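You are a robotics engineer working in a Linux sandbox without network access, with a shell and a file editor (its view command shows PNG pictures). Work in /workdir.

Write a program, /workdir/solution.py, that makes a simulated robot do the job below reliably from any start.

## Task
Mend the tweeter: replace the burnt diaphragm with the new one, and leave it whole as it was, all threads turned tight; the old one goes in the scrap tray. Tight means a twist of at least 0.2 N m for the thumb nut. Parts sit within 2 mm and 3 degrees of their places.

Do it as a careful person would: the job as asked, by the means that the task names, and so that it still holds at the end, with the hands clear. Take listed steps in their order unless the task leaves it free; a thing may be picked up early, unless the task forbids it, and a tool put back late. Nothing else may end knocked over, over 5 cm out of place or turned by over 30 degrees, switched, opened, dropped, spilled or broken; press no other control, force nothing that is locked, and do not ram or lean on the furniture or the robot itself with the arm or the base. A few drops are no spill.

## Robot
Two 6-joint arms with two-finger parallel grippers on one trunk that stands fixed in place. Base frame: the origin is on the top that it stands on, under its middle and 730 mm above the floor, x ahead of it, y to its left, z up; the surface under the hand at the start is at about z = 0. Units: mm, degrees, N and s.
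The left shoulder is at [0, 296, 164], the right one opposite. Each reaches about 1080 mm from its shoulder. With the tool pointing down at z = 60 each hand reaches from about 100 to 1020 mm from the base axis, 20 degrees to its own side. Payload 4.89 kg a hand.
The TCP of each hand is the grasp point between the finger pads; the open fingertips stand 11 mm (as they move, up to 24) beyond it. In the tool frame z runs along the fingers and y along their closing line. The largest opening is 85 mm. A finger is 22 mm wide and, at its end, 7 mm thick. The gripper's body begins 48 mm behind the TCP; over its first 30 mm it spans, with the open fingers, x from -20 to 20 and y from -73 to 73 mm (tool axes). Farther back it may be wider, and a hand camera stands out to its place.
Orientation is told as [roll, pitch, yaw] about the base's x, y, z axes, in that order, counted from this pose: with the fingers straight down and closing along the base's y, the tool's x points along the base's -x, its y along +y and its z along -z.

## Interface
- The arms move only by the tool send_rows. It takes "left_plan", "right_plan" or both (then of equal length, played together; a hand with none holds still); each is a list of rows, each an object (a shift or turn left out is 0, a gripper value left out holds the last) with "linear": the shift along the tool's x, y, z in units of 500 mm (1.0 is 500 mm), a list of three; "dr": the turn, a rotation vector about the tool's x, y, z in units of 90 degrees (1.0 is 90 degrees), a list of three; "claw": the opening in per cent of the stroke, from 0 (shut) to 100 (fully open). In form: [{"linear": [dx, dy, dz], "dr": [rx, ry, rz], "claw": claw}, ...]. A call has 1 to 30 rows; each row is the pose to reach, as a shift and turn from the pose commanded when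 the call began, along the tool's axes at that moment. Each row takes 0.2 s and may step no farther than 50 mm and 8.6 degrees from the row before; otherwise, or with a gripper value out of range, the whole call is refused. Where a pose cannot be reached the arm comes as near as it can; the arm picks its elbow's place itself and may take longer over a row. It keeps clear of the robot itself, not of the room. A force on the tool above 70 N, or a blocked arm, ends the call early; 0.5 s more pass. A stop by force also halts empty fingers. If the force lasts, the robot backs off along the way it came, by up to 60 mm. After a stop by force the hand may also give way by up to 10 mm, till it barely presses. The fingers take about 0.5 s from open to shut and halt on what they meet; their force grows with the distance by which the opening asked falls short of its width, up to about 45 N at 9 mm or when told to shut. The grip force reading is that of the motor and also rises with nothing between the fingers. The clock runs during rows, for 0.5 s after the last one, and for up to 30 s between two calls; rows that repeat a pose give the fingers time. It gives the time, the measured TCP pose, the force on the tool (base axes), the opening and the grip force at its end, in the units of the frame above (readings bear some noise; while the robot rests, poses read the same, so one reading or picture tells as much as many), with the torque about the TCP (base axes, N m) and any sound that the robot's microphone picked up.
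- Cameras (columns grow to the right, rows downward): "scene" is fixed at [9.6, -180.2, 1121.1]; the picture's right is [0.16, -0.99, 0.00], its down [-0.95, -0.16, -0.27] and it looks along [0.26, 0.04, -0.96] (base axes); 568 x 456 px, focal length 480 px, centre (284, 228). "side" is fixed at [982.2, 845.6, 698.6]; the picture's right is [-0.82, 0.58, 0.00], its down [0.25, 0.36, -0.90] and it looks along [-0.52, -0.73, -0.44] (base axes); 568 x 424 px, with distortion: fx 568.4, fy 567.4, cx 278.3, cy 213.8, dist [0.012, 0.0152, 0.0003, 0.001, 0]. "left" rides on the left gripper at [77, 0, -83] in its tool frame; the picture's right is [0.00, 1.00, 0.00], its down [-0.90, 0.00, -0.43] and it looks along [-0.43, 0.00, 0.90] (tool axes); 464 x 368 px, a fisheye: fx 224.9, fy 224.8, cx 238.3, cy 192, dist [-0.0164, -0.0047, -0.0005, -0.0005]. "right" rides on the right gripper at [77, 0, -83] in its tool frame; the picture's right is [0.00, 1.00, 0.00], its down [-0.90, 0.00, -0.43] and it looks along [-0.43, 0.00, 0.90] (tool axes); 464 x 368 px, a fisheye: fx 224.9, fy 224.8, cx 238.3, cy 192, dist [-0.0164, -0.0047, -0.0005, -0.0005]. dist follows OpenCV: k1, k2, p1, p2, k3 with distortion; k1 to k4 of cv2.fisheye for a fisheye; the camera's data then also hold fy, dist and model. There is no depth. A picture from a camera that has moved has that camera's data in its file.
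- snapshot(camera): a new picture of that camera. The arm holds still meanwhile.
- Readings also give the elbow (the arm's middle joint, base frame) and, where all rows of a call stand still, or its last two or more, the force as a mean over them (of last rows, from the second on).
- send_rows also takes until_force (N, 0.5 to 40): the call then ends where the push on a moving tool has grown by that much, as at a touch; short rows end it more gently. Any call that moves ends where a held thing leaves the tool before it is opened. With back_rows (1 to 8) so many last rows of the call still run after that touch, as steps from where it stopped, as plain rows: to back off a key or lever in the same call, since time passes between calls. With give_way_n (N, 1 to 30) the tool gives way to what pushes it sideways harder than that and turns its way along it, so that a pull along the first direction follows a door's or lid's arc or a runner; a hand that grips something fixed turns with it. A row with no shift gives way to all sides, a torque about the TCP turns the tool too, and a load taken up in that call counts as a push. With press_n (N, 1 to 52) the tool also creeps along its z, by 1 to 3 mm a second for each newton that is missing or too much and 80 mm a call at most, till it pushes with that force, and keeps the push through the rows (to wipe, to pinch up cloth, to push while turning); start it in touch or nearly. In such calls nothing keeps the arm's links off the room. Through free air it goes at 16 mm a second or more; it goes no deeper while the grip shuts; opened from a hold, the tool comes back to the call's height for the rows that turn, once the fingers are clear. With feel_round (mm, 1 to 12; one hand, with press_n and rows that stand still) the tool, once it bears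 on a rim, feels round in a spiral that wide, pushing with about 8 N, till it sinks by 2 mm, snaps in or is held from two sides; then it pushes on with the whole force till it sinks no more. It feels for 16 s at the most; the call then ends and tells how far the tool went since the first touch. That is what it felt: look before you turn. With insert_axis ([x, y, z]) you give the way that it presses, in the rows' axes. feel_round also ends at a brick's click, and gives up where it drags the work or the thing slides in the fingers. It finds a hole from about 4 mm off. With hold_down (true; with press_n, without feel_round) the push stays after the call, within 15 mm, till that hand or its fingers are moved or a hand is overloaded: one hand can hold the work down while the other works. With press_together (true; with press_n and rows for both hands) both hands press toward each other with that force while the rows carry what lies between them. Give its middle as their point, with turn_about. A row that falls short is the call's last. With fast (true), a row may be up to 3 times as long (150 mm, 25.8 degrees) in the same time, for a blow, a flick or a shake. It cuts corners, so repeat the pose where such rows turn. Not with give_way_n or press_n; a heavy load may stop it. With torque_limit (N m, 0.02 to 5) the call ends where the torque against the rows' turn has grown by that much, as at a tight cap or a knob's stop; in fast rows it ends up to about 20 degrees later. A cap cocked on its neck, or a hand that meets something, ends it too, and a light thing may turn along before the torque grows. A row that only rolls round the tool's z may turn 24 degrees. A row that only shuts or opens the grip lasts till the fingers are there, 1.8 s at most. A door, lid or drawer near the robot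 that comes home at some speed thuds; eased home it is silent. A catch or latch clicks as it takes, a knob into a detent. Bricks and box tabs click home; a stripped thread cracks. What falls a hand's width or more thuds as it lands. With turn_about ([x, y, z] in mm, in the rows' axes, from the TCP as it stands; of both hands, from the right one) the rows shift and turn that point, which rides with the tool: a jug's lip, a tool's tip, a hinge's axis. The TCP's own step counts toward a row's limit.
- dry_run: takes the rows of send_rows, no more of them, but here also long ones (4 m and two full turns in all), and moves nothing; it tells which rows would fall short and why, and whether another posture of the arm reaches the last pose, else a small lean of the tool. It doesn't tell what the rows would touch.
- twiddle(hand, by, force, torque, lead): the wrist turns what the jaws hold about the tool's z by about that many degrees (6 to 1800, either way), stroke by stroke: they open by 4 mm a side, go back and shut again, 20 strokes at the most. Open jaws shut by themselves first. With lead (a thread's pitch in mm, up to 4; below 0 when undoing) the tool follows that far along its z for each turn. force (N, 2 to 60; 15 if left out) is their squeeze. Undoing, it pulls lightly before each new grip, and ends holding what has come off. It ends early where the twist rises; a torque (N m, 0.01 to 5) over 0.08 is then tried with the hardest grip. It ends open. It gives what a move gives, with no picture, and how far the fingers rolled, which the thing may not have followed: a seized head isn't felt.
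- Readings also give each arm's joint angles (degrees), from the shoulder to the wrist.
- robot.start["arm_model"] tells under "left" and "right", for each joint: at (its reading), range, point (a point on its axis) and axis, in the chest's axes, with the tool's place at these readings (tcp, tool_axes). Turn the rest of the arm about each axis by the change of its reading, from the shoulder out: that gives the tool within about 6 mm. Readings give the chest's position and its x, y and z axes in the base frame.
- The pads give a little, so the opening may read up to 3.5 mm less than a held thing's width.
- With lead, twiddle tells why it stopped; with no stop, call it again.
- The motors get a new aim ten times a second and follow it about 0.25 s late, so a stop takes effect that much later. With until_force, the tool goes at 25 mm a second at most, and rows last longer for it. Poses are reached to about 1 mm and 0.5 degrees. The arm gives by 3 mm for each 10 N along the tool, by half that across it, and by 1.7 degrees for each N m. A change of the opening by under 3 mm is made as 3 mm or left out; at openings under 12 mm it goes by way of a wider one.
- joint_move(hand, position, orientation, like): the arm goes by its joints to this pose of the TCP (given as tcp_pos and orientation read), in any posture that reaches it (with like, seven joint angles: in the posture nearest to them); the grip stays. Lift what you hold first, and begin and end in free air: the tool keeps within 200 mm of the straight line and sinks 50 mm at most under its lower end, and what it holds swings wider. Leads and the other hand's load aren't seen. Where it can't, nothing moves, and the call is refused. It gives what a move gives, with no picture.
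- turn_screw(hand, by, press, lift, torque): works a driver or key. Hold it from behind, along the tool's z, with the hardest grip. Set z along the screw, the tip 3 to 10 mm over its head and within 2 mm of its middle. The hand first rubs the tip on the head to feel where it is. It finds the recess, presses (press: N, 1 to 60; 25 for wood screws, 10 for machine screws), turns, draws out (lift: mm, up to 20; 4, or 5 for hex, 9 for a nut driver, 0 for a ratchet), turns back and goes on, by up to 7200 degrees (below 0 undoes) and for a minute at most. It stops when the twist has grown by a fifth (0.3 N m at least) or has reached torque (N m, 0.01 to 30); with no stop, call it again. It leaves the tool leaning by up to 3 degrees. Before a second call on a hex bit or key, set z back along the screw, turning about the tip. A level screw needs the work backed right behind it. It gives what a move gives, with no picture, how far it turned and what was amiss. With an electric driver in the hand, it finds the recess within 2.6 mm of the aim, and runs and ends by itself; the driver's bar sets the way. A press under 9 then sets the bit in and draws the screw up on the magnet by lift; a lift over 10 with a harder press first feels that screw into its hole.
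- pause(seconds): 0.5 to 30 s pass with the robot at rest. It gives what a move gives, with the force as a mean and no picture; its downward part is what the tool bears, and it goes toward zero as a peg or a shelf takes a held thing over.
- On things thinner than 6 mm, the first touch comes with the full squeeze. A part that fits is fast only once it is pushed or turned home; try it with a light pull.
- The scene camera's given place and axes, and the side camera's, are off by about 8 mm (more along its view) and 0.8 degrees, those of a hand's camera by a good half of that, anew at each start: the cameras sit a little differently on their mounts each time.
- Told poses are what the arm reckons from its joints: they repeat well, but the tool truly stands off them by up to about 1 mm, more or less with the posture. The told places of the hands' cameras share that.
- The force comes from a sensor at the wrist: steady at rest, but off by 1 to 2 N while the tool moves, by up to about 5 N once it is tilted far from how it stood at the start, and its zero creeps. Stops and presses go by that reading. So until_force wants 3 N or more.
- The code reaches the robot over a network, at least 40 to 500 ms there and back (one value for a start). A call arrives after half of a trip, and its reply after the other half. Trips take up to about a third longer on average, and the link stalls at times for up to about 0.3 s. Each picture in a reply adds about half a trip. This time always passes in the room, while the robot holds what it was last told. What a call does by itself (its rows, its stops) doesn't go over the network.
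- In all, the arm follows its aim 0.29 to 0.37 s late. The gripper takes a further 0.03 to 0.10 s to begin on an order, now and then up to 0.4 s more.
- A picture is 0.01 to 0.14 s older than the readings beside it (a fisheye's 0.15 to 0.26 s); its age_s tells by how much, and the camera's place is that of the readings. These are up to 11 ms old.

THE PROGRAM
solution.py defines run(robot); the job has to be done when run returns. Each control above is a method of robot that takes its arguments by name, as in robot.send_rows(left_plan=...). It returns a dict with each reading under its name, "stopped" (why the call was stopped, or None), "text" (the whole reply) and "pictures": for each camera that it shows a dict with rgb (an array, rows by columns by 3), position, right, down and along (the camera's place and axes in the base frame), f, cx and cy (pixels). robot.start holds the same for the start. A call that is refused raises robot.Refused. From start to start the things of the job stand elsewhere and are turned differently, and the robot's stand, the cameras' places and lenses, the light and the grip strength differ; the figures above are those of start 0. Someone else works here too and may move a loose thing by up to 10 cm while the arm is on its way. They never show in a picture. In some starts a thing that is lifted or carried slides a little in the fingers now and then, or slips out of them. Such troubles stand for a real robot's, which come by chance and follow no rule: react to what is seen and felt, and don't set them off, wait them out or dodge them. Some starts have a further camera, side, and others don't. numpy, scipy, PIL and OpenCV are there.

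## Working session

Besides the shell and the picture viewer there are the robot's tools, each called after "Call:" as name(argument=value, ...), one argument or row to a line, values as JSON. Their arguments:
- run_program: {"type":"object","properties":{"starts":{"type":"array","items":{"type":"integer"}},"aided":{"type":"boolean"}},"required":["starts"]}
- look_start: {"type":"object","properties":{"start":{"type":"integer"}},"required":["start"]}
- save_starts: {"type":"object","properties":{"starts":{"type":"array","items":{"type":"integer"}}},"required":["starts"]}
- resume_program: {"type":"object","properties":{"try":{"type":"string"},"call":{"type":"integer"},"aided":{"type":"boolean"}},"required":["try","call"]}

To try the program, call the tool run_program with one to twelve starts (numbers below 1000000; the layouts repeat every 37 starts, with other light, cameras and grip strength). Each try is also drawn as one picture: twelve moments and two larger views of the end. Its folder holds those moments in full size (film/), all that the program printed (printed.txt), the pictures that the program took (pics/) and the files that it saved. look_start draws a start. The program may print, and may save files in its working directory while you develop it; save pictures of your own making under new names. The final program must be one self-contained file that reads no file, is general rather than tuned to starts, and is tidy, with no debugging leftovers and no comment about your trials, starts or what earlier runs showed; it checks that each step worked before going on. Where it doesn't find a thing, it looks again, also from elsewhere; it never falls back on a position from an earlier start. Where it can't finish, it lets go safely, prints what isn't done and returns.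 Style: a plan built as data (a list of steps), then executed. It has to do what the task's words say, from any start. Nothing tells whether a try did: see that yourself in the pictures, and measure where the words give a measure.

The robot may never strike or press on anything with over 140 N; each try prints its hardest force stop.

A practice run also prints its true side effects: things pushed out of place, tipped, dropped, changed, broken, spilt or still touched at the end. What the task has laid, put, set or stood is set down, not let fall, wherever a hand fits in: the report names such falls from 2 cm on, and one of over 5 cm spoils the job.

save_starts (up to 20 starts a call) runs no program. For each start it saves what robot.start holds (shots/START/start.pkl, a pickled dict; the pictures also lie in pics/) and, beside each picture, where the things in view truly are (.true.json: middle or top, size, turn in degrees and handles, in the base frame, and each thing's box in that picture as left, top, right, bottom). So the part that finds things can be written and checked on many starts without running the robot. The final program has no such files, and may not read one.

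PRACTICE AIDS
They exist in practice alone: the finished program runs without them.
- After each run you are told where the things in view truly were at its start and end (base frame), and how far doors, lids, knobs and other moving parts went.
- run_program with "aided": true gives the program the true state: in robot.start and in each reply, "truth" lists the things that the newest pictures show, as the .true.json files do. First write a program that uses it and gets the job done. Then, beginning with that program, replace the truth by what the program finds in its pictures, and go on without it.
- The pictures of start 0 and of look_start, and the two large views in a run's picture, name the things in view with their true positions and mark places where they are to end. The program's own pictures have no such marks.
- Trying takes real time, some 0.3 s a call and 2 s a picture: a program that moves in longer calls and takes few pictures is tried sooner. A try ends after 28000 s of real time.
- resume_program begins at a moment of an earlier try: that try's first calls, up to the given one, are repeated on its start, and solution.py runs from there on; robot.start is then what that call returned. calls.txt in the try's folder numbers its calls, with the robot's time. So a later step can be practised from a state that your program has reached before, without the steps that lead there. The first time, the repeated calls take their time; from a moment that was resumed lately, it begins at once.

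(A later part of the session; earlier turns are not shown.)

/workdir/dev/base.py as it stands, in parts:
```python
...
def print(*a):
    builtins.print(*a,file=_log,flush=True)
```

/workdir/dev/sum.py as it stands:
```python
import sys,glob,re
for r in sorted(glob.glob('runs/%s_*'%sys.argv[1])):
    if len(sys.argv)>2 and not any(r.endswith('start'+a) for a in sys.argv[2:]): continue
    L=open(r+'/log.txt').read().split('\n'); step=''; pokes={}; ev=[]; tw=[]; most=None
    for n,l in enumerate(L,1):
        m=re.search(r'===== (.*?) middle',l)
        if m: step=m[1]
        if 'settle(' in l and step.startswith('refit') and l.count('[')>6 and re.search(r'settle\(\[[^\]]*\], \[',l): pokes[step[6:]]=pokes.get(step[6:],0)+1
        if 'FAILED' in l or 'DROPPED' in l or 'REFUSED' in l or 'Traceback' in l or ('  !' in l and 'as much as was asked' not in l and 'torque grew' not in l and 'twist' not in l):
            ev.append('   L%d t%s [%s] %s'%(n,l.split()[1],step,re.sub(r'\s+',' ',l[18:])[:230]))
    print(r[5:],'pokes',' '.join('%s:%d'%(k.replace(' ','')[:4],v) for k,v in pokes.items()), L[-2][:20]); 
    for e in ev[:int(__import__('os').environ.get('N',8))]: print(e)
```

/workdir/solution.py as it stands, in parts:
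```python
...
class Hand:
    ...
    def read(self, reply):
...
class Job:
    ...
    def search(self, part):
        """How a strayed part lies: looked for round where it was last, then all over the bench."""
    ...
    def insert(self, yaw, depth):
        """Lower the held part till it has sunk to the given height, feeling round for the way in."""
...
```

Call:
run_program(
  starts=[189812,338478,684021,639783,145019,243591,386792,1047,1000,162674,409319,1061],
  aided=true,
)

```text
start 189812: the program ran to its end; ended at 1424 s after 952 calls; force stops 0; side effects: none; picture: runs/041_start189812/film.png
truly, at the start (base frame, mm): tweeter magnet middle [208.0, -34.0, 45.0], turned -20.0 degrees; diaphragm middle [416.0, 185.0, 15.0], turned -89.0 degrees; back cover middle [208.0, -34.0, 73.0], turned -20.0 degrees; thumb nut middle [224.0, 9.0, 96.0], turned -20.0 degrees; thumb nut middle [163.0, -42.0, 96.0], turned -20.0 degrees; thumb nut middle [238.0, -70.0, 96.0], turned -20.0 degrees; scrap top [237.0, 197.0, 4.0], turned -72.0 degrees; tweeter leaflet middle [594.0, 30.0, 133.0], turned -90.0 degrees; duster middle [411.0, -269.0, 17.0], its own corners [[500.0, -216.0, 1.0], [453.0, -267.0, 1.0], [425.0, -354.0, 2.0], [423.0, -280.0, 47.0]], 30% lying open; white spares tray middle [416.0, 185.0, 8.0], turned -89.0 degrees; scrap tray middle [237.0, 197.0, 12.0], turned -72.0 degrees
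truly, at the end (base frame, mm): tweeter magnet middle [207.0, -34.0, 45.0], turned -21.0 degrees; diaphragm middle [207.0, -34.0, 59.0], turned -77.0 degrees; back cover middle [207.0, -33.0, 73.0], turned -21.0 degrees; thumb nut middle [224.0, 9.0, 96.0], turned 37.0 degrees; thumb nut middle [162.0, -41.0, 96.0], turned -150.0 degrees; thumb nut middle [236.0, -70.0, 96.0], turned -135.0 degrees; burnt diaphragm middle [238.0, 197.0, 15.0], turned -30.0 degrees; scrap top [237.0, 197.0, 4.0], turned -72.0 degrees; duster middle [411.0, -269.0, 17.0], its own corners [[500.0, -216.0, 1.0], [453.0, -267.0, 1.0], [425.0, -354.0, 2.0], [423.0, -280.0, 47.0]], 30% lying open; scrap tray middle [237.0, 197.0, 12.0], turned -72.0 degrees; tweeter leaflet middle [594.0, 30.0, 133.0], turned -90.0 degrees; string wax stick middle [-35.0, 110.0, 28.0], turned 163.0 degrees

start 338478: the program ran to its end; ended at 1319 s after 801 calls; force stops 0; side effects: none; picture: runs/041_start338478/film.png
truly, at the start (base frame, mm): tweeter magnet middle [208.0, -34.0, 45.0], turned -20.0 degrees; diaphragm middle [416.0, 185.0, 15.0], turned -89.0 degrees; back cover middle [208.0, -34.0, 73.0], turned -20.0 degrees; thumb nut middle [224.0, 9.0, 96.0], turned -20.0 degrees; thumb nut middle [163.0, -42.0, 96.0], turned -20.0 degrees; thumb nut middle [238.0, -70.0, 96.0], turned -20.0 degrees; scrap top [237.0, 197.0, 4.0], turned -72.0 degrees; tweeter leaflet middle [594.0, 30.0, 133.0], turned -90.0 degrees; duster middle [411.0, -269.0, 17.0], its own corners [[500.0, -216.0, 1.0], [453.0, -267.0, 1.0], [425.0, -354.0, 2.0], [423.0, -280.0, 47.0]], 30% lying open; white spares tray middle [416.0, 185.0, 8.0], turned -89.0 degrees
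truly, at the end (base frame, mm): tweeter magnet middle [207.0, -33.0, 45.0], turned -22.0 degrees; diaphragm middle [207.0, -32.0, 59.0], turned -81.0 degrees; back cover middle [207.0, -32.0, 73.0], turned -22.0 degrees; thumb nut middle [224.0, 10.0, 96.0], turned -137.0 degrees; thumb nut middle [161.0, -39.0, 96.0], turned 62.0 degrees; thumb nut middle [235.0, -69.0, 96.0], turned 44.0 degrees; burnt diaphragm middle [237.0, 197.0, 15.0], turned -30.0 degrees; scrap top [237.0, 197.0, 4.0], turned -72.0 degrees; duster middle [411.0, -269.0, 17.0], its own corners [[500.0, -216.0, 1.0], [453.0, -267.0, 1.0], [425.0, -354.0, 2.0], [423.0, -280.0, 47.0]], 30% lying open; scrap tray middle [237.0, 197.0, 12.0], turned -72.0 degrees; tweeter leaflet middle [594.0, 30.0, 133.0], turned -90.0 degrees; string wax stick middle [-35.0, 110.0, 28.0], turned 163.0 degrees

start 684021: the program ran to its end; ended at 1888 s after 1004 calls; force stops 0; side effects: none; picture: runs/041_start684021/film.png
truly, at the start (base frame, mm): tweeter magnet middle [208.0, -34.0, 45.0], turned -20.0 degrees; diaphragm middle [416.0, 185.0, 15.0], turned -89.0 degrees; back cover middle [208.0, -34.0, 73.0], turned -20.0 degrees; thumb nut middle [224.0, 9.0, 96.0], turned -20.0 degrees; thumb nut middle [163.0, -42.0, 96.0], turned -20.0 degrees; thumb nut middle [238.0, -70.0, 96.0], turned -20.0 degrees; scrap top [237.0, 197.0, 4.0], turned -72.0 degrees; duster middle [411.0, -269.0, 17.0], its own corners [[500.0, -216.0, 1.0], [453.0, -267.0, 1.0], [425.0, -354.0, 2.0], [423.0, -280.0, 47.0]], 30% lying open; tweeter leaflet middle [594.0, 30.0, 133.0], turned -90.0 degrees; white spares tray middle [416.0, 185.0, 8.0], turned -89.0 degrees
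truly, at the end (base frame, mm): tweeter magnet middle [207.0, -35.0, 45.0], turned -20.0 degrees; diaphragm middle [207.0, -35.0, 59.0], turned -80.0 degrees; back cover middle [206.0, -35.0, 73.0], turned -20.0 degrees; thumb nut middle [223.0, 8.0, 96.0], turned -142.0 degrees; thumb nut middle [162.0, -43.0, 96.0], turned -71.0 degrees; thumb nut middle [236.0, -71.0, 96.0], turned 136.0 degrees; burnt diaphragm middle [236.0, 197.0, 15.0], turned -30.0 degrees; scrap top [237.0, 197.0, 4.0], turned -72.0 degrees; duster middle [411.0, -269.0, 16.0], its own corners [[502.0, -219.0, 1.0], [453.0, -267.0, 1.0], [425.0, -354.0, 2.0], [421.0, -281.0, 48.0]], 30% lying open; scrap tray middle [237.0, 197.0, 12.0], turned -72.0 degrees; tweeter leaflet middle [594.0, 30.0, 133.0], turned -90.0 degrees; string wax stick middle [-35.0, 110.0, 28.0], turned 163.0 degrees

start 639783: the program ran to its end; ended at 1799 s after 962 calls; force stops 0; side effects: none; picture: runs/041_start639783/film.png
truly, at the start (base frame, mm): tweeter magnet middle [160.0, -12.0, 45.0], turned -91.0 degrees; diaphragm middle [401.0, 152.0, 15.0], turned -96.0 degrees; back cover middle [160.0, -12.0, 73.0], turned -91.0 degrees; thumb nut middle [206.0, -13.0, 96.0], turned -91.0 degrees; thumb nut middle [138.0, 28.0, 96.0], turned -91.0 degrees; thumb nut middle [136.0, -51.0, 96.0], turned -91.0 degrees; scrap top [209.0, 208.0, 4.0], turned -79.0 degrees; duster middle [411.0, -269.0, 17.0], its own corners [[500.0, -216.0, 1.0], [453.0, -267.0, 1.0], [425.0, -354.0, 2.0], [423.0, -280.0, 47.0]], 30% lying open; tweeter leaflet middle [593.0, 34.0, 133.0], turned -91.0 degrees; white spares tray middle [401.0, 152.0, 8.0], turned -96.0 degrees
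truly, at the end (base frame, mm): tweeter magnet middle [158.0, -11.0, 45.0], turned -93.0 degrees; diaphragm middle [158.0, -10.0, 59.0], turned -99.0 degrees; back cover middle [158.0, -10.0, 73.0], turned -93.0 degrees; thumb nut middle [204.0, -13.0, 96.0], turned -144.0 degrees; thumb nut middle [138.0, 30.0, 96.0], turned 87.0 degrees; thumb nut middle [133.0, -49.0, 96.0], turned -32.0 degrees; burnt diaphragm middle [209.0, 209.0, 15.0], turned -90.0 degrees; scrap top [209.0, 208.0, 4.0], turned -79.0 degrees; scrap tray middle [209.0, 208.0, 12.0], turned -79.0 degrees; string wax stick middle [-35.0, 110.0, 28.0], turned 163.0 degrees; white spares tray middle [401.0, 152.0, 8.0], turned -96.0 degrees

start 145019: the program ran to its end; ended at 1812 s after 1032 calls; force stops 0; side effects: none; picture: runs/041_start145019/film.png
truly, at the start (base frame, mm): tweeter magnet middle [160.0, -12.0, 45.0], turned -91.0 degrees; diaphragm middle [401.0, 152.0, 15.0], turned -96.0 degrees; back cover middle [160.0, -12.0, 73.0], turned -91.0 degrees; thumb nut middle [206.0, -13.0, 96.0], turned -91.0 degrees; thumb nut middle [138.0, 28.0, 96.0], turned -91.0 degrees; thumb nut middle [136.0, -51.0, 96.0], turned -91.0 degrees; scrap top [209.0, 209.0, 4.0], turned -79.0 degrees; tweeter leaflet middle [593.0, 34.0, 133.0], turned -91.0 degrees; duster middle [411.0, -269.0, 17.0], its own corners [[501.0, -216.0, 1.0], [453.0, -267.0, 1.0], [425.0, -354.0, 2.0], [424.0, -280.0, 47.0]], 30% lying open; white spares tray middle [401.0, 152.0, 8.0], turned -96.0 degrees
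truly, at the end (base frame, mm): tweeter magnet middle [159.0, -12.0, 45.0], turned -92.0 degrees; diaphragm middle [159.0, -12.0, 59.0], turned -99.0 degrees; back cover middle [159.0, -12.0, 73.0], turned -92.0 degrees; thumb nut middle [205.0, -14.0, 96.0], turned 165.0 degrees; thumb nut middle [138.0, 29.0, 96.0], turned -73.0 degrees; thumb nut middle [134.0, -51.0, 96.0], turned -51.0 degrees; burnt diaphragm middle [209.0, 209.0, 15.0], turned -90.0 degrees; scrap top [209.0, 209.0, 4.0], turned -79.0 degrees; scrap tray middle [209.0, 209.0, 12.0], turned -79.0 degrees; string wax stick middle [-35.0, 110.0, 28.0], turned 163.0 degrees; white spares tray middle [401.0, 152.0, 8.0], turned -96.0 degrees

start 243591: the program ran to its end; ended at 1406 s after 882 calls; force stops 0; side effects: none; picture: runs/041_start243591/film.png
truly, at the start (base frame, mm): tweeter magnet middle [159.0, -68.0, 45.0], turned -82.0 degrees; diaphragm middle [405.0, 160.0, 15.0], turned -90.0 degrees; back cover middle [159.0, -68.0, 73.0], turned -82.0 degrees; thumb nut middle [204.0, -61.0, 96.0], turned -82.0 degrees; thumb nut middle [130.0, -32.0, 96.0], turned -82.0 degrees; thumb nut middle [142.0, -111.0, 96.0], turned -82.0 degrees; scrap top [174.0, 147.0, 4.0], turned 99.0 degrees; tweeter leaflet middle [582.0, 37.0, 133.0], turned -90.0 degrees; white spares tray middle [405.0, 160.0, 8.0], turned -90.0 degrees; duster middle [411.0, -269.0, 17.0], its own corners [[501.0, -216.0, 1.0], [453.0, -267.0, 1.0], [425.0, -354.0, 2.0], [424.0, -280.0, 47.0]], 30% lying open; red band t-shirt middle [268.0, -487.0, 27.0], its own corners (two of the hem, then the upper outer ends) [[188.0, -450.0, 2.0], [296.0, -590.0, 2.0], [317.0, -529.0, 25.0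], [260.0, -394.0, 1.0]], the middle of its top edge [347.0, -508.0, 2.0], 21% lying open
truly, at the end (base frame, mm): tweeter magnet middle [156.0, -66.0, 45.0], turned -83.0 degrees; diaphragm middle [156.0, -66.0, 59.0], turned -84.0 degrees; back cover middle [156.0, -66.0, 73.0], turned -84.0 degrees; thumb nut middle [202.0, -61.0, 96.0], turned 104.0 degrees; thumb nut middle [129.0, -30.0, 96.0], turned -65.0 degrees; thumb nut middle [138.0, -109.0, 96.0], turned 170.0 degrees; burnt diaphragm middle [175.0, 147.0, 15.0], turned -90.0 degrees; scrap top [174.0, 147.0, 4.0], turned 99.0 degrees; string wax stick middle [-35.0, 110.0, 28.0], turned 163.0 degrees; scrap tray middle [174.0, 147.0, 12.0], turned 99.0 degrees; duster middle [411.0, -269.0, 17.0], its own corners [[501.0, -216.0, 1.0], [453.0, -267.0, 1.0], [425.0, -354.0, 2.0], [424.0, -280.0, 47.0]], 30% lying open

start 386792: the program ran to its end; ended at 2119 s after 1242 calls; force stops 0; side effects: none; picture: runs/041_start386792/film.png
truly, at the start (base frame, mm): tweeter magnet middle [147.0, -154.0, 45.0], turned -123.0 degrees; diaphragm middle [410.0, 153.0, 15.0], turned -86.0 degrees; back cover middle [147.0, -154.0, 73.0], turned -123.0 degrees; thumb nut middle [186.0, -179.0, 96.0], turned -123.0 degrees; thumb nut middle [150.0, -108.0, 96.0], turned -123.0 degrees; thumb nut middle [106.0, -175.0, 96.0], turned -123.0 degrees; scrap top [208.0, 113.0, 4.0], turned -81.0 degrees; red band t-shirt middle [268.0, -488.0, 27.0], its own corners (two of the hem, then the upper outer ends) [[188.0, -450.0, 2.0], [296.0, -590.0, 2.0], [317.0, -529.0, 25.0], [260.0, -394.0, 1.0]], the middle of its top edge [347.0, -509.0, 2.0], 21% lying open; tweeter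 leaflet middle [594.0, 30.0, 133.0], turned -90.0 degrees; duster middle [411.0, -269.0, 17.0], its own corners [[500.0, -216.0, 1.0], [453.0, -267.0, 1.0], [425.0, -354.0, 2.0], [423.0, -280.0, 47.0]], 30% lying open; white spares tray middle [410.0, 153.0, 8.0], turned -86.0 degrees; scrap tray middle [208.0, 113.0, 12.0], turned -81.0 degrees
truly, at the end (base frame, mm): tweeter magnet middle [146.0, -153.0, 45.0], turned -123.0 degrees; diaphragm middle [146.0, -153.0, 59.0], turned -60.0 degrees; back cover middle [145.0, -153.0, 73.0], turned -123.0 degrees; thumb nut middle [184.0, -178.0, 96.0], turned -136.0 degrees; thumb nut middle [148.0, -107.0, 96.0], turned 32.0 degrees; thumb nut middle [104.0, -174.0, 96.0], turned -74.0 degrees; burnt diaphragm middle [208.0, 113.0, 15.0], turned -150.0 degrees; scrap top [208.0, 113.0, 4.0], turned -81.0 degrees; duster middle [411.0, -269.0, 17.0], its own corners [[500.0, -216.0, 1.0], [453.0, -267.0, 1.0], [425.0, -354.0, 2.0], [423.0, -280.0, 47.0]], 30% lying open; scrap tray middle [208.0, 113.0, 12.0], turned -81.0 degrees; red band t-shirt middle [268.0, -488.0, 27.0], its own corners (two of the hem, then the upper outer ends) [[188.0, -450.0, 2.0], [296.0, -590.0, 2.0], [317.0, -529.0, 25.0], [260.0, -394.0, 1.0]], the middle of its top edge [347.0, -509.0, 2.0], 21% lying open

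start 1047: the program ran to its end; ended at 1213 s after 803 calls; force stops 0; side effects: none; picture: runs/041_start1047/film.png
truly, at the start (base frame, mm): tweeter magnet middle [158.0, -136.0, 45.0], turned -54.0 degrees; diaphragm middle [411.0, 186.0, 15.0], turned -88.0 degrees; back cover middle [158.0, -136.0, 73.0], turned -54.0 degrees; thumb nut middle [195.0, -109.0, 96.0], turned -54.0 degrees; thumb nut middle [116.0, -117.0, 96.0], turned -54.0 degrees; thumb nut middle [163.0, -182.0, 96.0], turned -54.0 degrees; scrap top [216.0, 179.0, 4.0], turned -59.0 degrees; tweeter leaflet middle [594.0, 30.0, 133.0], turned -90.0 degrees; white spares tray middle [411.0, 186.0, 8.0], turned -88.0 degrees; red band t-shirt middle [268.0, -488.0, 27.0], its own corners (two of the hem, then the upper outer ends) [[188.0, -450.0, 2.0], [296.0, -590.0, 2.0], [317.0, -529.0, 25.0], [260.0, -394.0, 1.0]], the middle of its top edge [347.0, -509.0, 2.0], 21% lying open; duster middle [411.0, -269.0, 17.0], its own corners [[500.0, -216.0, 1.0], [453.0, -267.0, 1.0], [425.0, -354.0, 2.0], [423.0, -280.0, 47.0]], 30% lying open; scrap tray middle [216.0, 179.0, 12.0], turned -59.0 degrees
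truly, at the end (base frame, mm): tweeter magnet middle [156.0, -137.0, 45.0], turned -54.0 degrees; diaphragm middle [156.0, -137.0, 59.0], turned -111.0 degrees; back cover middle [155.0, -137.0, 73.0], turned -54.0 degrees; thumb nut middle [193.0, -110.0, 96.0], turned -41.0 degrees; thumb nut middle [114.0, -118.0, 96.0], turned 12.0 degrees; thumb nut middle [160.0, -183.0, 96.0], turned -64.0 degrees; burnt diaphragm middle [215.0, 180.0, 15.0], turned -30.0 degrees; scrap top [216.0, 179.0, 4.0], turned -59.0 degrees; duster middle [411.0, -269.0, 17.0], its own corners [[500.0, -216.0, 1.0], [453.0, -267.0, 1.0], [425.0, -354.0, 2.0], [423.0, -280.0, 47.0]], 30% lying open; red band t-shirt middle [268.0, -488.0, 27.0], its own corners (two of the hem, then the upper outer ends) [[188.0, -450.0, 2.0], [296.0, -590.0, 2.0], [317.0, -529.0, 25.0], [260.0, -394.0, 1.0]], the middle of its top edge [347.0, -509.0, 2.0], 21% lying open

start 1000: the program ran to its end; ended at 1350 s after 788 calls; force stops 0; side effects: none; picture: runs/041_start1000/film.png
truly, at the start (base frame, mm): tweeter magnet middle [211.0, -103.0, 45.0], turned -72.0 degrees; diaphragm middle [401.0, 182.0, 15.0], turned -90.0 degrees; back cover middle [211.0, -103.0, 73.0], turned -72.0 degrees; thumb nut middle [254.0, -89.0, 96.0], turned -72.0 degrees; thumb nut middle [176.0, -72.0, 96.0], turned -72.0 degrees; thumb nut middle [201.0, -148.0, 96.0], turned -72.0 degrees; scrap top [245.0, 187.0, 4.0], turned -95.0 degrees; tweeter leaflet middle [594.0, 30.0, 133.0], turned -90.0 degrees; duster middle [411.0, -269.0, 17.0], its own corners [[501.0, -216.0, 1.0], [453.0, -267.0, 1.0], [425.0, -354.0, 2.0], [424.0, -280.0, 47.0]], 30% lying open; red band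 t-shirt middle [268.0, -487.0, 27.0], its own corners (two of the hem, then the upper outer ends) [[188.0, -450.0, 2.0], [296.0, -590.0, 2.0], [317.0, -529.0, 25.0], [260.0, -394.0, 1.0]], the middle of its top edge [347.0, -508.0, 2.0], 21% lying open; white spares tray middle [401.0, 182.0, 8.0], turned -90.0 degrees
truly, at the end (base frame, mm): tweeter magnet middle [210.0, -102.0, 45.0], turned -74.0 degrees; diaphragm middle [210.0, -102.0, 59.0], turned -74.0 degrees; back cover middle [210.0, -102.0, 73.0], turned -74.0 degrees; thumb nut middle [254.0, -89.0, 96.0], turned 153.0 degrees; thumb nut middle [176.0, -70.0, 96.0], turned 175.0 degrees; thumb nut middle [199.0, -147.0, 96.0], turned -84.0 degrees; burnt diaphragm middle [246.0, 188.0, 15.0], turned -90.0 degrees; scrap top [245.0, 187.0, 4.0], turned -95.0 degrees; duster middle [411.0, -269.0, 17.0], its own corners [[501.0, -216.0, 1.0], [453.0, -267.0, 1.0], [425.0, -354.0, 2.0], [424.0, -280.0, 47.0]], 30% lying open

start 162674: the program ran to its end; ended at 1317 s after 852 calls; force stops 0; side effects: none; picture: runs/041_start162674/film.png
truly, at the start (base frame, mm): tweeter magnet middle [208.0, 9.0, 45.0], turned -96.0 degrees; diaphragm middle [398.0, 154.0, 15.0], turned -91.0 degrees; back cover middle [208.0, 9.0, 73.0], turned -96.0 degrees; thumb nut middle [254.0, 4.0, 96.0], turned -96.0 degrees; thumb nut middle [189.0, 51.0, 96.0], turned -96.0 degrees; thumb nut middle [181.0, -29.0, 96.0], turned -96.0 degrees; scrap top [201.0, 170.0, 4.0], turned -86.0 degrees; tweeter leaflet middle [591.0, 39.0, 133.0], turned -88.0 degrees; white spares tray middle [398.0, 154.0, 8.0], turned -91.0 degrees; duster middle [411.0, -269.0, 17.0], its own corners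 [[501.0, -216.0, 1.0], [453.0, -267.0, 1.0], [425.0, -354.0, 2.0], [424.0, -280.0, 47.0]], 30% lying open
truly, at the end (base frame, mm): tweeter magnet middle [207.0, 8.0, 45.0], turned -97.0 degrees; diaphragm middle [207.0, 9.0, 59.0], turned -97.0 degrees; back cover middle [207.0, 9.0, 73.0], turned -97.0 degrees; thumb nut middle [253.0, 3.0, 96.0], turned -81.0 degrees; thumb nut middle [189.0, 51.0, 96.0], turned -28.0 degrees; thumb nut middle [179.0, -28.0, 96.0], turned 150.0 degrees; burnt diaphragm middle [202.0, 170.0, 15.0], turned -96.0 degrees; scrap top [201.0, 170.0, 4.0], turned -86.0 degrees; scrap tray middle [201.0, 170.0, 12.0], turned -86.0 degrees; white spares tray middle [398.0, 154.0, 8.0], turned -91.0 degrees; tweeter leaflet middle [591.0, 39.0, 133.0], turned -88.0 degrees; string wax stick middle [-35.0, 110.0, 28.0], turned 163.0 degrees; duster middle [411.0, -269.0, 17.0], its own corners [[501.0, -216.0, 1.0], [453.0, -267.0, 1.0], [425.0, -354.0, 2.0], [424.0, -280.0, 47.0]], 30% lying open

start 409319: the program ran to its end; ended at 1352 s after 788 calls; force stops 0; side effects: none; picture: runs/041_start409319/film.png
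truly, at the start (base frame, mm): tweeter magnet middle [233.0, -80.0, 45.0], turned -75.0 degrees; diaphragm middle [392.0, 169.0, 15.0], turned -89.0 degrees; back cover middle [233.0, -80.0, 73.0], turned -75.0 degrees; thumb nut middle [278.0, -68.0, 96.0], turned -75.0 degrees; thumb nut middle [201.0, -47.0, 96.0], turned -75.0 degrees; thumb nut middle [221.0, -124.0, 96.0], turned -75.0 degrees; scrap top [213.0, 181.0, 4.0], turned -112.0 degrees; tweeter leaflet middle [594.0, 30.0, 133.0], turned -90.0 degrees; duster middle [411.0, -269.0, 17.0], its own corners [[501.0, -216.0, 1.0], [453.0, -267.0, 1.0], [425.0, -354.0, 2.0], [424.0, -280.0, 47.0]], 30% lying open; white spares tray middle [392.0, 169.0, 8.0], turned -89.0 degrees; red band t-shirt middle [268.0, -487.0, 27.0], its own corners (two of the hem, then the upper outer ends) [[188.0, -450.0, 2.0], [296.0, -590.0, 2.0], [317.0, -529.0, 25.0], [260.0, -394.0, 1.0]], the middle of its top edge [347.0, -508.0, 2.0], 21% lying open
truly, at the end (base frame, mm): tweeter magnet middle [235.0, -83.0, 45.0], turned -78.0 degrees; diaphragm middle [234.0, -84.0, 59.0], turned -76.0 degrees; back cover middle [235.0, -84.0, 73.0], turned -77.0 degrees; thumb nut middle [280.0, -74.0, 96.0], turned -91.0 degrees; thumb nut middle [204.0, -49.0, 96.0], turned -152.0 degrees; thumb nut middle [221.0, -127.0, 96.0], turned -91.0 degrees; burnt diaphragm middle [212.0, 180.0, 15.0], turned -90.0 degrees; scrap top [213.0, 181.0, 4.0], turned -112.0 degrees; duster middle [411.0, -269.0, 17.0], its own corners [[501.0, -216.0, 1.0], [453.0, -267.0, 1.0], [425.0, -354.0, 2.0], [424.0, -280.0, 47.0]], 30% lying open; scrap tray middle [213.0, 181.0, 12.0], turned -112.0 degrees

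start 1061: the program ran to its end; ended at 1405 s after 873 calls; force stops 0; side effects: none; picture: runs/041_start1061/film.png
truly, at the start (base frame, mm): tweeter magnet middle [233.0, -80.0, 45.0], turned -75.0 degrees; diaphragm middle [392.0, 169.0, 15.0], turned -89.0 degrees; back cover middle [233.0, -80.0, 73.0], turned -75.0 degrees; thumb nut middle [278.0, -68.0, 96.0], turned -75.0 degrees; thumb nut middle [201.0, -47.0, 96.0], turned -75.0 degrees; thumb nut middle [221.0, -124.0, 96.0], turned -75.0 degrees; scrap top [213.0, 181.0, 4.0], turned -112.0 degrees; tweeter leaflet middle [594.0, 30.0, 133.0], turned -90.0 degrees; white spares tray middle [392.0, 169.0, 8.0], turned -89.0 degrees; duster middle [411.0, -269.0, 17.0], its own corners [[500.0, -216.0, 1.0], [453.0, -267.0, 1.0], [425.0, -354.0, 2.0], [423.0, -280.0, 47.0]], 30% lying open; red band t-shirt middle [268.0, -488.0, 27.0], its own corners (two of the hem, then the upper outer ends) [[188.0, -450.0, 2.0], [296.0, -590.0, 2.0], [317.0, -529.0, 25.0], [260.0, -394.0, 1.0]], the middle of its top edge [347.0, -509.0, 2.0], 21% lying open
truly, at the end (base frame, mm): tweeter magnet middle [230.0, -79.0, 45.0], turned -77.0 degrees; diaphragm middle [230.0, -79.0, 59.0], turned -76.0 degrees; back cover middle [230.0, -79.0, 73.0], turned -77.0 degrees; thumb nut middle [275.0, -69.0, 96.0], turned 79.0 degrees; thumb nut middle [199.0, -46.0, 96.0], turned 39.0 degrees; thumb nut middle [217.0, -123.0, 96.0], turned -86.0 degrees; burnt diaphragm middle [213.0, 181.0, 15.0], turned -90.0 degrees; scrap top [213.0, 181.0, 4.0], turned -112.0 degrees; duster middle [411.0, -269.0, 17.0], its own corners [[500.0, -216.0, 1.0], [453.0, -267.0, 1.0], [425.0,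 -354.0, 2.0], [423.0, -280.0, 47.0]], 30% lying open; scrap tray middle [213.0, 181.0, 12.0], turned -112.0 degrees
```

```bash
cd /workdir && cp dev/final_035.py solution.py && N=14 python3 dev/sum.py 041 | cut -c1-210
```

```text
041_start1000 pokes newd:1 ring:1 cove:1 nut1:2 nut2:7 nut3:1  788 1350.2  2735  E
   L437 t669.0 [refit nut 1]  ! heard: thud
   L440 t671.5 [refit nut 1]  DROPPED nut 1 at [276. -52.6 147.5 -0.1 0. 0.2]
   L444 t674.2 [refit nut 1]  FAILED the hand didn't get to its place (the held thing left the tool)
   L601 t913.9 [refit nut 2]  DROPPED nut 2 at [202. 43.8 121.2 0.1 0.2 0.1]
   L605 t916.6 [refit nut 2]  FAILED the hand didn't get to its place (the held thing left the tool)
041_start1047 pokes newd:1 ring:1 cove:1 nut1:1 nut2:1 nut3:2  803 1213.5  2598  E
   L106 t140.4 [remove nut 1]  DROPPED nut 1 at [202.1 -97.3 165.4 0. 0. 141.1]
   L110 t141.4 [remove nut 1]  FAILED the hand didn't get to its place (the held thing left the tool)
   L216 t295.0 [remove nut 2]  DROPPED nut 2 at [ 127.8 -101.2 165.4 0. -0.2 150.9]
   L220 t296.1 [remove nut 2]  FAILED the hand didn't get to its place (the held thing left the tool)
   L541 t693.5 [refit nut 1]  ! heard: thud
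   L544 t695.6 [refit nut 1]  DROPPED nut 1 at [201.6 -98.2 149.6 -0.1 0. -0.1]
   L548 t698.0 [refit nut 1]  FAILED the hand didn't get to its place (the held thing left the tool)
041_start1061 pokes newd:1 ring:2 cove:1 nut1:2 nut2:2 nut3:1  873 1405.0  2893  E
   L109 t149.9 [remove nut 1]  DROPPED nut 1 at [277.5 -67.9 152.4 -0.1 0. 172.7]
   L113 t152.5 [remove nut 1]  FAILED the hand didn't get to its place (the held thing left the tool)
   L219 t319.8 [remove nut 2]  DROPPED nut 2 at [199. -13.5 165.1 0. 0. 116.5]
   L223 t321.0 [remove nut 2]  FAILED the hand didn't get to its place (the held thing left the tool)
   L718 t1007.1 [refit nut 2]  DROPPED nut 2 at [198.3 60.7 100.4 0. 0.2 0.1]
   L722 t1009.7 [refit nut 2]  FAILED the hand didn't get to its place (the held thing left the tool)
   L789 t1073.0 [refit nut 2]  FAILED the nut 2 doesn't go in
041_start145019 pokes newd:3 ring:3 cove:1 nut1:1 nut2:1 nut3:2 1032 1811.5  3636  E
   L198 t345.4 [remove nut 2]  ! heard: thud
   L201 t348.0 [remove nut 2]  DROPPED nut 2 at [ 104.5 -113.8 165. 0. -0.1 47.5]
   L205 t349.4 [remove nut 2]  FAILED the hand didn't get to its place (the held thing left the tool)
   L260 t403.2 [tidy_up]  ! DETOUR from [ 179.54 -143.25 23.03 0. 60. 0. ] to [ 171.21 -163.21 23.03 0. -45. 135. ]
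   L261 t410.6 [tidy_up]  ! stopped in row 5 (right hand): the held thing left the tool; the commanded pose is now the measured one
   L265 t410.6 [tidy_up]  FAILED the hand didn't get to its place (stopped in row 5 (right hand): the held thing left the tool; the commanded pose is now the measured one)
   L375 t601.7 [remove nut 3]  DROPPED nut 3 at [230.7 -51.7 149.8 -0.1 -0.2 102.5]
   L379 t604.7 [remove nut 3]  FAILED the hand didn't get to its place (the held thing left the tool)
   L770 t1199.1 [refit nut 2]  DROPPED nut 2 at [ 206.2 -153.1 125.7 0. -0.4 -0.2]
   L774 t1202.1 [refit nut 2]  FAILED the hand didn't get to its place (the held thing left the tool)
   L831 t1260.4 [refit nut 2]  ! stopped in row 6 (right hand): the held thing left the tool; the commanded pose is now the measured one
   L834 t1260.4 [refit nut 2]  FAILED the hand didn't get to its place (stopped in row 6 (right hand): the held thing left the tool; the commanded pose is now the measured one)
   L972 t1470.3 [refit nut 3]  FAILED the nut 3 has moved
   L983 t1479.6 [refit nut 3]  FAILED the nut 3 isn't where it should be
041_start162674 pokes newd:1 ring:1 cove:1 nut1:1 nut2:1 nut3:2  852 1317.0  2799  E
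   L226 t356.6 [remove nut 3]  ! heard: thud
   L229 t358.8 [remove nut 3]  DROPPED nut 3 at [289.9 -89.3 143.9 0.2 -0.1 23.4]
   L233 t361.2 [remove nut 3]  FAILED the hand didn't get to its place (the held thing left the tool)
   L281 t406.4 [tidy_up]  ! DETOUR from [ 244.22 -103.89 23.03 0. 60. 0. ] to [ 258.92 -138.91 23.03 0. -45. 105. ]
   L550 t728.1 [refit nut 1]  DROPPED nut 1 at [ 140.5 -120.4 119.5 0.1 0.1 -0.1]
   L554 t730.6 [refit nut 1]  FAILED the hand didn't get to its place (the held thing left the tool)
   L772 t1038.5 [refit nut 3]  ! heard: thud
   L775 t1040.7 [refit nut 3]  DROPPED nut 3 at [256.6 -67.7 165.5 0. 0. 0. ]
   L779 t1041.8 [refit nut 3]  FAILED the hand didn't get to its place (the held thing left the tool)
041_start189812 pokes newd:1 ring:2 cove:31 nut1:5 nut2:1 nut3:1  952 1424.2  3001  E
   L106 t139.1 [remove nut 1]  DROPPED nut 1 at [230.9 20.8 164.9 0. 0. 149.8]
   L110 t140.2 [remove nut 1]  FAILED the hand didn't get to its place (the held thing left the tool)
   L214 t300.0 [remove nut 2]  ! heard: thud
   L217 t302.1 [remove nut 2]  DROPPED nut 2 at [ 99.9 -131.9 140.4 -0.1 -0.1 0.2]
   L221 t304.5 [remove nut 2]  FAILED the hand didn't get to its place (the held thing left the tool)
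   L603 t856.8 [refit cover]  FAILED the cover doesn't go in
   L771 t1084.4 [refit nut 2]  DROPPED nut 2 at [ 100.7 -132.1 138.7 0.2 0.1 0.1]
   L775 t1086.8 [refit nut 2]  FAILED the hand didn't get to its place (the held thing left the tool)
041_start243591 pokes newd:1 ring:2 cove:1 nut1:1 nut2:10 nut3:1  882 1406.1  2919  E
   L107 t154.3 [remove nut 1]  ! heard: thud
   L110 t156.6 [remove nut 1]  DROPPED nut 1 at [248.1 44.1 144.2 0. 0.1 0.1]
   L114 t159.2 [remove nut 1]  FAILED the hand didn't get to its place (the held thing left the tool)
   L242 t356.9 [remove nut 2]  ! heard: thud
   L245 t359.3 [remove nut 2]  DROPPED nut 2 at [ 211.7 -152.5 164. 0.1 -0.2 38.2]
   L249 t360.4 [remove nut 2]  FAILED the hand didn't get to its place (the held thing left the tool)
   L788 t1169.1 [refit nut 3]  DROPPED nut 3 at [ 246.2 -145.5 166.3 -0.2 0. -0.2]
   L792 t1170.3 [refit nut 3]  FAILED the hand didn't get to its place (the held thing left the tool)
041_start338478 pokes newd:2 ring:1 cove:1 nut1:1 nut2:3 nut3:1  801 1319.2  2777  E
   L167 t263.6 [remove nut 2]  DROPPED nut 2 at [152. -59.6 165.5 -0.1 -0.1 143.7]
   L171 t264.8 [remove nut 2]  FAILED the hand didn't get to its place (the held thing left the tool)
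   L217 t318.0 [tidy_up]  ! DETOUR from [ 107.28 -156.44 27.9 0. 25. 44.23] to [ 95.21 -144. 27.9 0. -45. 0. ]
   L279 t438.5 [remove nut 3]  DROPPED nut 3 at [244. -82. 148.9 0.1 -0.1 140.6]
   L283 t441.2 [remove nut 3]  FAILED the hand didn't get to its place (the held thing left the tool)
   L631 t886.3 [refit nut 2]  ! heard: thud
   L634 t888.6 [refit nut 2]  DROPPED nut 2 at [134.2 -92.8 165.7 0.2 0.2 0. ]
   L638 t889.8 [refit nut 2]  FAILED the hand didn't get to its place (the held thing left the tool)
041_start386792 pokes newd:1 ring:1 cove:1 nut1:3 nut2:72 nut3:2 1242 2118.5  4234  E
   L104 t163.9 [remove nut 1]  ! heard: thud
   L107 t166.3 [remove nut 1]  DROPPED nut 1 at [224. -32. 144.9 -0.2 0.1 0.2]
   L111 t169.1 [remove nut 1]  FAILED the hand didn't get to its place (the held thing left the tool)
   L265 t422.6 [remove nut 2]  DROPPED nut 2 at [176.8 -74.1 165.5 -0.1 0. 55.8]
   L269 t423.9 [remove nut 2]  FAILED the hand didn't get to its place (the held thing left the tool)
   L731 t1171.7 [refit nut 2]  FAILED the nut 2 doesn't go in
   L774 t1225.2 [refit nut 2]  FAILED the nut 2 doesn't go in
   L904 t1472.3 [refit nut 2]  FAILED the nut 2 doesn't go in
   L1094 t1820.1 [refit nut 3]  ! heard: thud
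   L1097 t1822.5 [refit nut 3]  DROPPED nut 3 at [ 232.7 -210.4 165.6 -0.1 0. 0.3]
   L1101 t1823.9 [refit nut 3]  FAILED the hand didn't get to its place (the held thing left the tool)
041_start409319 pokes newd:1 ring:1 cove:1 nut1:1 nut2:1 nut3:1  788 1352.3  2862  E
   L165 t281.1 [remove nut 2]  ! heard: thud
   L168 t283.5 [remove nut 2]  DROPPED nut 2 at [200. 50.2 155.8 0. 0.1 15.8]
   L172 t284.7 [remove nut 2]  FAILED the hand didn't get to its place (the held thing left the tool)
   L574 t886.9 [refit nut 2]  DROPPED nut 2 at [199.5 58.8 62.7 0.2 0.1 -0.1]
   L578 t889.6 [refit nut 2]  FAILED the hand didn't get to its place (the held thing left the tool)
   L718 t1095.4 [refit nut 3]  DROPPED nut 3 at [ 272.4 -220.9 99.5 0.4 -0.3 0.3]
   L722 t1098.2 [refit nut 3]  FAILED the hand didn't get to its place (the held thing left the tool)
041_start639783 pokes newd:3 ring:1 cove:1 nut1:3 nut2:1 nut3:1  962 1798.7  3642  E
   L137 t229.2 [remove nut 1]  ! heard: thud
   L140 t232.0 [remove nut 1]  DROPPED nut 1 at [124. 81.1 164.3 0.1 0. 78. ]
   L144 t233.4 [remove nut 1]  FAILED the hand didn't get to its place (the held thing left the tool)
   L535 t893.2 [refit nut 1]  DROPPED nut 1 at [112.8 124.7 120.1 0. -0.1 0.2]
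   L539 t896.4 [refit nut 1]  FAILED the hand didn't get to its place (the held thing left the tool)
   L798 t1340.5 [refit nut 3]  ! heard: thud
   L801 t1343.3 [refit nut 3]  DROPPED nut 3 at [236.1 36.6 165.2 -0.1 0.1 -0.1]
   L805 t1344.8 [refit nut 3]  FAILED the hand didn't get to its place (the held thing left the tool)
   L857 t1408.7 [tidy_up]  FAILED the hand has no room to put the nut 3 down
   L873 t1408.7 [tidy_up]  FAILED the hand has no room to put the nut 3 down
041_start684021 pokes newd:1 ring:1 cove:1 nut1:9 nut2:4 nut3:3 1004 1888.0  3669  E
   L163 t301.1 [remove nut 2]  ! heard: thud
   L166 t304.0 [remove nut 2]  DROPPED nut 2 at [125.9 -92.9 165.2 0. -0.2 72. ]
   L170 t305.5 [remove nut 2]  FAILED the hand didn't get to its place (the held thing left the tool)
   L493 t804.5 [refit nut 1]  DROPPED nut 1 at [284.9 88.4 119.7 0.2 0. 0.1]
   L497 t807.8 [refit nut 1]  FAILED the hand didn't get to its place (the held thing left the tool)
   L576 t919.3 [refit nut 1]  FAILED the nut 1 doesn't go in
   L798 t1318.2 [refit nut 3]  ! heard: thud
   L801 t1321.1 [refit nut 3]  DROPPED nut 3 at [252.3 -93.7 165.1 0.1 0.3 -0.1]
   L805 t1322.5 [refit nut 3]  FAILED the hand didn't get to its place (the held thing left the tool)
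   L902 t1475.5 [tidy_up]  ! stopped in row 7 (right hand): the held thing left the tool; the commanded pose is now the measured one
   L906 t1475.5 [tidy_up]  FAILED the hand didn't get to its place (stopped in row 7 (right hand): the held thing left the tool; the commanded pose is now the measured one)
   L952 t1549.2 [tidy_up]  ! stopped in row 17 (right hand): the held thing left the tool; the commanded pose is now the measured one
   L956 t1549.2 [tidy_up]  FAILED the hand didn't get to its place (stopped in row 17 (right hand): the held thing left the tool; the commanded pose is now the measured one)
   L1006 t1610.6 [tidy_up]  ! DETOUR from [303.34 -75.36 26.25 0. 45. -8.91] to [ 316. -146.65 26.25 0. -44.9 90. ]
```

```bash
cd /workdir && md5sum solution.py && python3 - <<'E'
import re
def show(f,a,b):
    L=open(f).read().split('\n')
    out=[]
    for n in range(a,b):
        l=L[n]
        if '=====' in l or 'FAILED' in l or 'threefold' in l or 'underside' in l or ' find ' in l or 'insert(' in l or 'free_yaws' in l:
            if out: print('   pokes',' '.join(out)); out=[]
            print(n,re.sub(r'\s+',' ',l)[:150])
        elif 'truth' in l and 'magne' in l and 0: print(n,l[18:220])
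        elif re.search(r'feel\([\d.]+, (1|0.70), 3\)',l):
            p=re.search(r'P\[([^\]]*)\]',l)[1]; out.append('('+p.replace(' ','')+')')
    if out: print('   pokes',' '.join(out))
show('runs/041_start386792/log.txt',590,1000)
print()
show('runs/041_start189812/log.txt',470,650)
E
```

```text
5722321b1e6c543ccb0ef1d23066136b  solution.py
590  514 901.5 1763 free_yaws([ 148.91 -107.73], 123) -> [-109.00 170.50] A[0.1 0.5 0.5 0.1] P[148.8, -108.2, 148.2] O[0.1, 0.2, -0.1] F[-0.9, 1.3, 0.3] T
591  514 901.5 1763 insert(0.00, 85.00)
   pokes (148.7,-108.0,132.0) (148.6,-107.6,131.7) (147.9,-107.5,129.3) (147.9,-107.5,129.3)
658  584 1031.0 2060 ===== refit nut 2 middle [ 146.49 -153.67] studs 86.98316135909408 lead [-0.28 0.17]
662  586 1035.9 2067 find light 5.6 base 48 score 0.95 [ 146. -152.65] [-0.49 1.01]
663  586 1035.9 2067 threefold 87.96
666  589 1038.5 2072 find not_mat 12.5 base 0 score 0.99 [207.23 -2.36] [0.03 0.04]
672  596 1047.1 2085 find not_mat 12.5 base 0 score 0.96 [206.07 -2.31] [-1.16 0.05]
675  598 1051.3 2090 underside [ 0.07 0. 44.3 ] upward [-0. 0. -1.]
679  602 1059.5 2105 free_yaws([ 105.01 -173.52], 123) -> [-111.30 168.20] A[-0.2 -0.5 0.1 0.1] P[105.2, -173.0, 165.2] O[0.1, 0.0, -0.1] F[-1.4, 0.7, -0.
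680  602 1059.5 2105 insert(0.00, 85.00)
   pokes (104.7,-173.2,133.2) (104.9,-173.9,133.1) (105.6,-173.1,133.2) (104.1,-173.6,133.2) (105.8,-174.3,132.5) (104.8,-172.3,133.2) (104.4,-174.2,133.4) (104.6,-172.2,133.0) (104.5,-172.4,132.8) (103.9,-172.4,133.1) (105.5,-173.3,133.2) (105.8,-174.7,132.0) (105.1,-174.8,133.0) (103.7,-173.3,133.0) (103.5,-174.6,135.4)
730  671 1171.7 2329 FAILED the nut 2 doesn't go in
731  671 1171.7 2329 ===== tidy_up middle [ 146. -152.65] studs 86.98316135909408 lead [-0.28 0.17]
742  683 1192.5 2368 find not_mat 12.5 base 0 score 0.98 [208.33 -19.53] [0.2 0.21]
743  683 1192.5 2368 ===== refit nut 2 middle [ 146. -152.65] studs 86.98316135909408 lead [-0.28 0.17]
747  685 1194.7 2372 find light 5.6 base 48 score 0.98 [ 145.96 -152.65] [-0.04 0. ]
748  685 1194.7 2372 threefold 87.71
751  688 1197.2 2376 find not_mat 12.5 base 0 score 0.98 [207.93 -19.53] [-0.4 -0. ]
757  694 1204.3 2385 find not_mat 12.5 base 0 score 0.97 [206.96 -19.07] [-0.97 0.46]
760  696 1208.5 2391 underside [-0.03 0. 44.2 ] upward [-0. 0. -1.]
764  700 1216.5 2404 free_yaws([ 104.97 -173.52], 123) -> [-111.40 168.10] A[0.1 0.5 0.6 0.1] P[104.9, -174.0, 164.6] O[0.1, 0.1, -0.1] F[-1.2, 0.3, -0.4]
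765  700 1216.5 2404 insert(0.00, 85.00)
   pokes (104.5,-173.4,136.2)
773  705 1225.2 2418 FAILED the nut 2 doesn't go in
774  705 1225.2 2418 ===== tidy_up middle [ 145.96 -152.65] studs 86.98316135909408 lead [-0.28 0.17]
785  717 1245.9 2455 find not_mat 12.5 base 0 score 0.99 [207.8 -19.51] [-0.12 0.14]
786  717 1245.9 2455 ===== refit nut 2 middle [ 145.96 -152.65] studs 86.98316135909408 lead [-0.28 0.17]
790  719 1248.2 2459 find light 5.6 base 48 score 0.97 [ 145.86 -152.56] [-0.11 0.09]
791  719 1248.2 2459 threefold 87.75
794  722 1250.7 2464 find not_mat 12.5 base 0 score 0.97 [207.71 -19.41] [-0.09 0.1 ]
800  729 1258.6 2475 find not_mat 12.5 base 0 score 0.98 [206.67 -19.36] [-1.04 0.05]
803  731 1263.4 2480 underside [-0.69 0. 44.1 ] upward [ 0. 0. -1.]
807  735 1271.3 2496 free_yaws([ 104.87 -173.43], 123) -> [-111.40 168.10] A[-0.4 -0. 0.8 0.1] P[105.3, -173.4, 164.3] O[0.1, 0.1, -0.1] F[-0.9, 0.2, -0.4
808  735 1271.3 2496 insert(0.00, 85.00)
   pokes (104.2,-173.2,133.1) (104.0,-173.2,133.1) (103.6,-173.9,133.0) (103.3,-173.1,133.0) (105.0,-174.1,132.7) (104.2,-172.4,133.0) (104.0,-174.2,133.1) (105.2,-172.8,133.2) (103.6,-172.3,133.2) (104.7,-173.5,133.0) (102.8,-173.4,133.1) (103.1,-174.7,133.3) (103.1,-172.0,132.9) (104.9,-174.8,132.0) (105.0,-171.9,132.9) (102.9,-172.5,133.0) (104.0,-175.4,133.0) (102.5,-174.3,133.1) (105.7,-173.7,132.8) (104.1,-171.4,133.1) (101.9,-173.0,132.9) (104.4,-174.5,133.1) (104.7,-172.6,133.1) (105.8,-172.4,133.0) (103.1,-174.0,133.1) (101.9,-174.0,133.0) (103.4,-171.2,132.8) (102.3,-171.8,133.0) (105.8,-174.5,132.0) (103.2,-175.6,133.1)
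903  861 1472.3 2917 FAILED the nut 2 doesn't go in
904  861 1472.3 2917 ===== tidy_up middle [ 145.86 -152.56] studs 86.98316135909408 lead [-0.28 0.17]
915  873 1493.6 2957 find not_mat 12.5 base 0 score 0.97 [206.55 -19.14] [-0.47 0.21]
916  873 1493.6 2957 ===== refit nut 2 middle [ 145.86 -152.56] studs 86.98316135909408 lead [-0.28 0.17]
920  875 1495.8 2962 find light 5.6 base 48 score 0.97 [ 145.72 -152.74] [-0.14 -0.18]
921  875 1495.8 2962 threefold 87.80
924  878 1498.3 2966 find not_mat 12.5 base 0 score 0.98 [206.67 -19.06] [0.12 0.08]
930  885 1506.9 2978 find not_mat 12.5 base 0 score 0.97 [205.87 -19.07] [-0.8 -0.02]
933  887 1511.1 2984 underside [-0.45 0. 44.3 ] upward [ 0. 0. -1.]
937  891 1519.0 2999 free_yaws([ 104.73 -173.61], 123) -> [-111.50 168.00] A[-0.1 0.3 0.7 -0.2] P[104.8, -173.9, 164.6] O[0.2, 0.1, 0.2] F[-0.4, -0.7, -0.
938  891 1519.0 2999 insert(0.00, 85.00)
   pokes (103.9,-173.8,133.2) (104.4,-173.0,133.2) (104.8,-174.1,132.7) (103.1,-173.3,133.1) (104.5,-174.9,132.5) (103.7,-172.9,133.3) (103.6,-173.9,133.1) (104.7,-173.4,133.2) (103.3,-174.7,133.1) (104.6,-174.9,132.1) (104.4,-172.1,133.0) (105.5,-172.3,133.3) (105.5,-173.1,133.2) (104.0,-174.4,133.2) (103.0,-173.8,133.2) (103.3,-172.4,133.2) (105.6,-174.2,132.5) (102.6,-173.0,133.2) (102.2,-174.0,133.2)

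470  401 614.2 1267 insert(9.70, 60)
   pokes (207.4,-33.5,85.3) (207.7,-34.2,82.6) (207.7,-34.1,82.6)
486  421 644.8 1334 find pale 36 base 0.0 score 0.96 [207.54 -33.92] [0.22 0.25]
487  421 644.8 1334 threefold 69.61
488  421 644.8 1334 find brass 22.5 base 60 score 0.60 [207.67 -33.92] [ 0.13 -0. ]
489  421 644.8 1334 ===== refit cover middle [207.54 -33.92] studs 69.61081134341657 lead [0.15 0.03]
493  423 646.2 1336 find pale 36 base 0.0 score 0.96 [207.52 -33.95] [-0.02 -0.02]
494  423 646.2 1337 threefold 69.67
497  426 648.4 1341 find light 5.6 base 0 score 0.89 [352.17 36.13] [-0.22 -0.14]
503  433 655.0 1352 find light 5.6 base 0 score 0.68 [352.39 36.4 ] [0.22 0.27]
506  435 658.8 1357 underside [ 0.13 0. 57.1 ] upward [ 0. 0. -1.]
507  435 658.8 1357 threefold 59.39
508  435 658.8 1357 insert(10.27, 48)
   pokes (207.7,-34.2,120.9) (208.5,-33.6,120.9) (208.5,-34.4,121.1) (207.6,-33.3,120.8) (207.4,-33.8,121.1) (208.1,-34.7,121.0) (209.0,-33.5,121.0) (208.1,-32.7,121.0) (207.0,-34.7,121.5) (209.4,-34.7,120.9) (206.8,-33.3,121.2) (208.3,-34.8,120.9) (208.6,-32.0,121.2) (207.7,-35.5,121.1) (209.4,-33.4,121.6) (208.3,-33.1,121.2) (208.6,-35.5,121.0) (209.2,-33.9,121.3) (206.9,-32.5,121.5) (205.9,-34.1,121.0) (209.1,-32.3,121.1) (206.9,-33.9,121.2) (207.4,-34.0,121.1) (206.4,-35.4,121.0) (207.7,-31.7,121.2) (209.9,-34.3,121.1) (205.8,-33.1,121.2) (208.7,-34.1,121.2) (209.7,-35.3,121.3) (207.6,-36.1,121.1)
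602  576 856.8 1761 FAILED the cover doesn't go in
603  576 856.8 1761 ===== tidy_up middle [207.52 -33.95] studs 69.66527220793068 lead [0.15 0.03]
614  588 874.5 1794 find light 5.6 base 0 score 0.87 [351.93 35.79] [-0.24 -0.51]
615  588 874.5 1794 ===== refit cover middle [207.52 -33.95] studs 69.66527220793068 lead [0.15 0.03]
619  590 876.5 1798 find pale 36 base 0.0 score 0.96 [207.52 -33.95] [ 0. -0.01]
620  590 876.5 1798 threefold 69.58
623  593 878.7 1801 find light 5.6 base 0 score 0.87 [352.31 35.94] [0.37 0.15]
629  600 885.2 1810 find light 5.6 base 0 score 0.68 [352.78 36.02] [0.48 0.09]
632  602 888.9 1814 underside [ 0.29 0. 57. ] upward [ 0. 0. -1.]
633  602 888.9 1814 threefold 57.10
634  602 888.9 1814 insert(12.38, 48)
   pokes (208.2,-33.7,105.5) (208.2,-33.7,105.5)
647  614 911.0 1854 find light 5.6 base 48 score 0.92 [207.58 -33.82] [0.06 0.13]
648  614 911.0 1854 threefold 69.17
649  614 911.0 1854 find light 5.6 base 48 score 0.92 [207.58 -33.82] [0. 0.]
```

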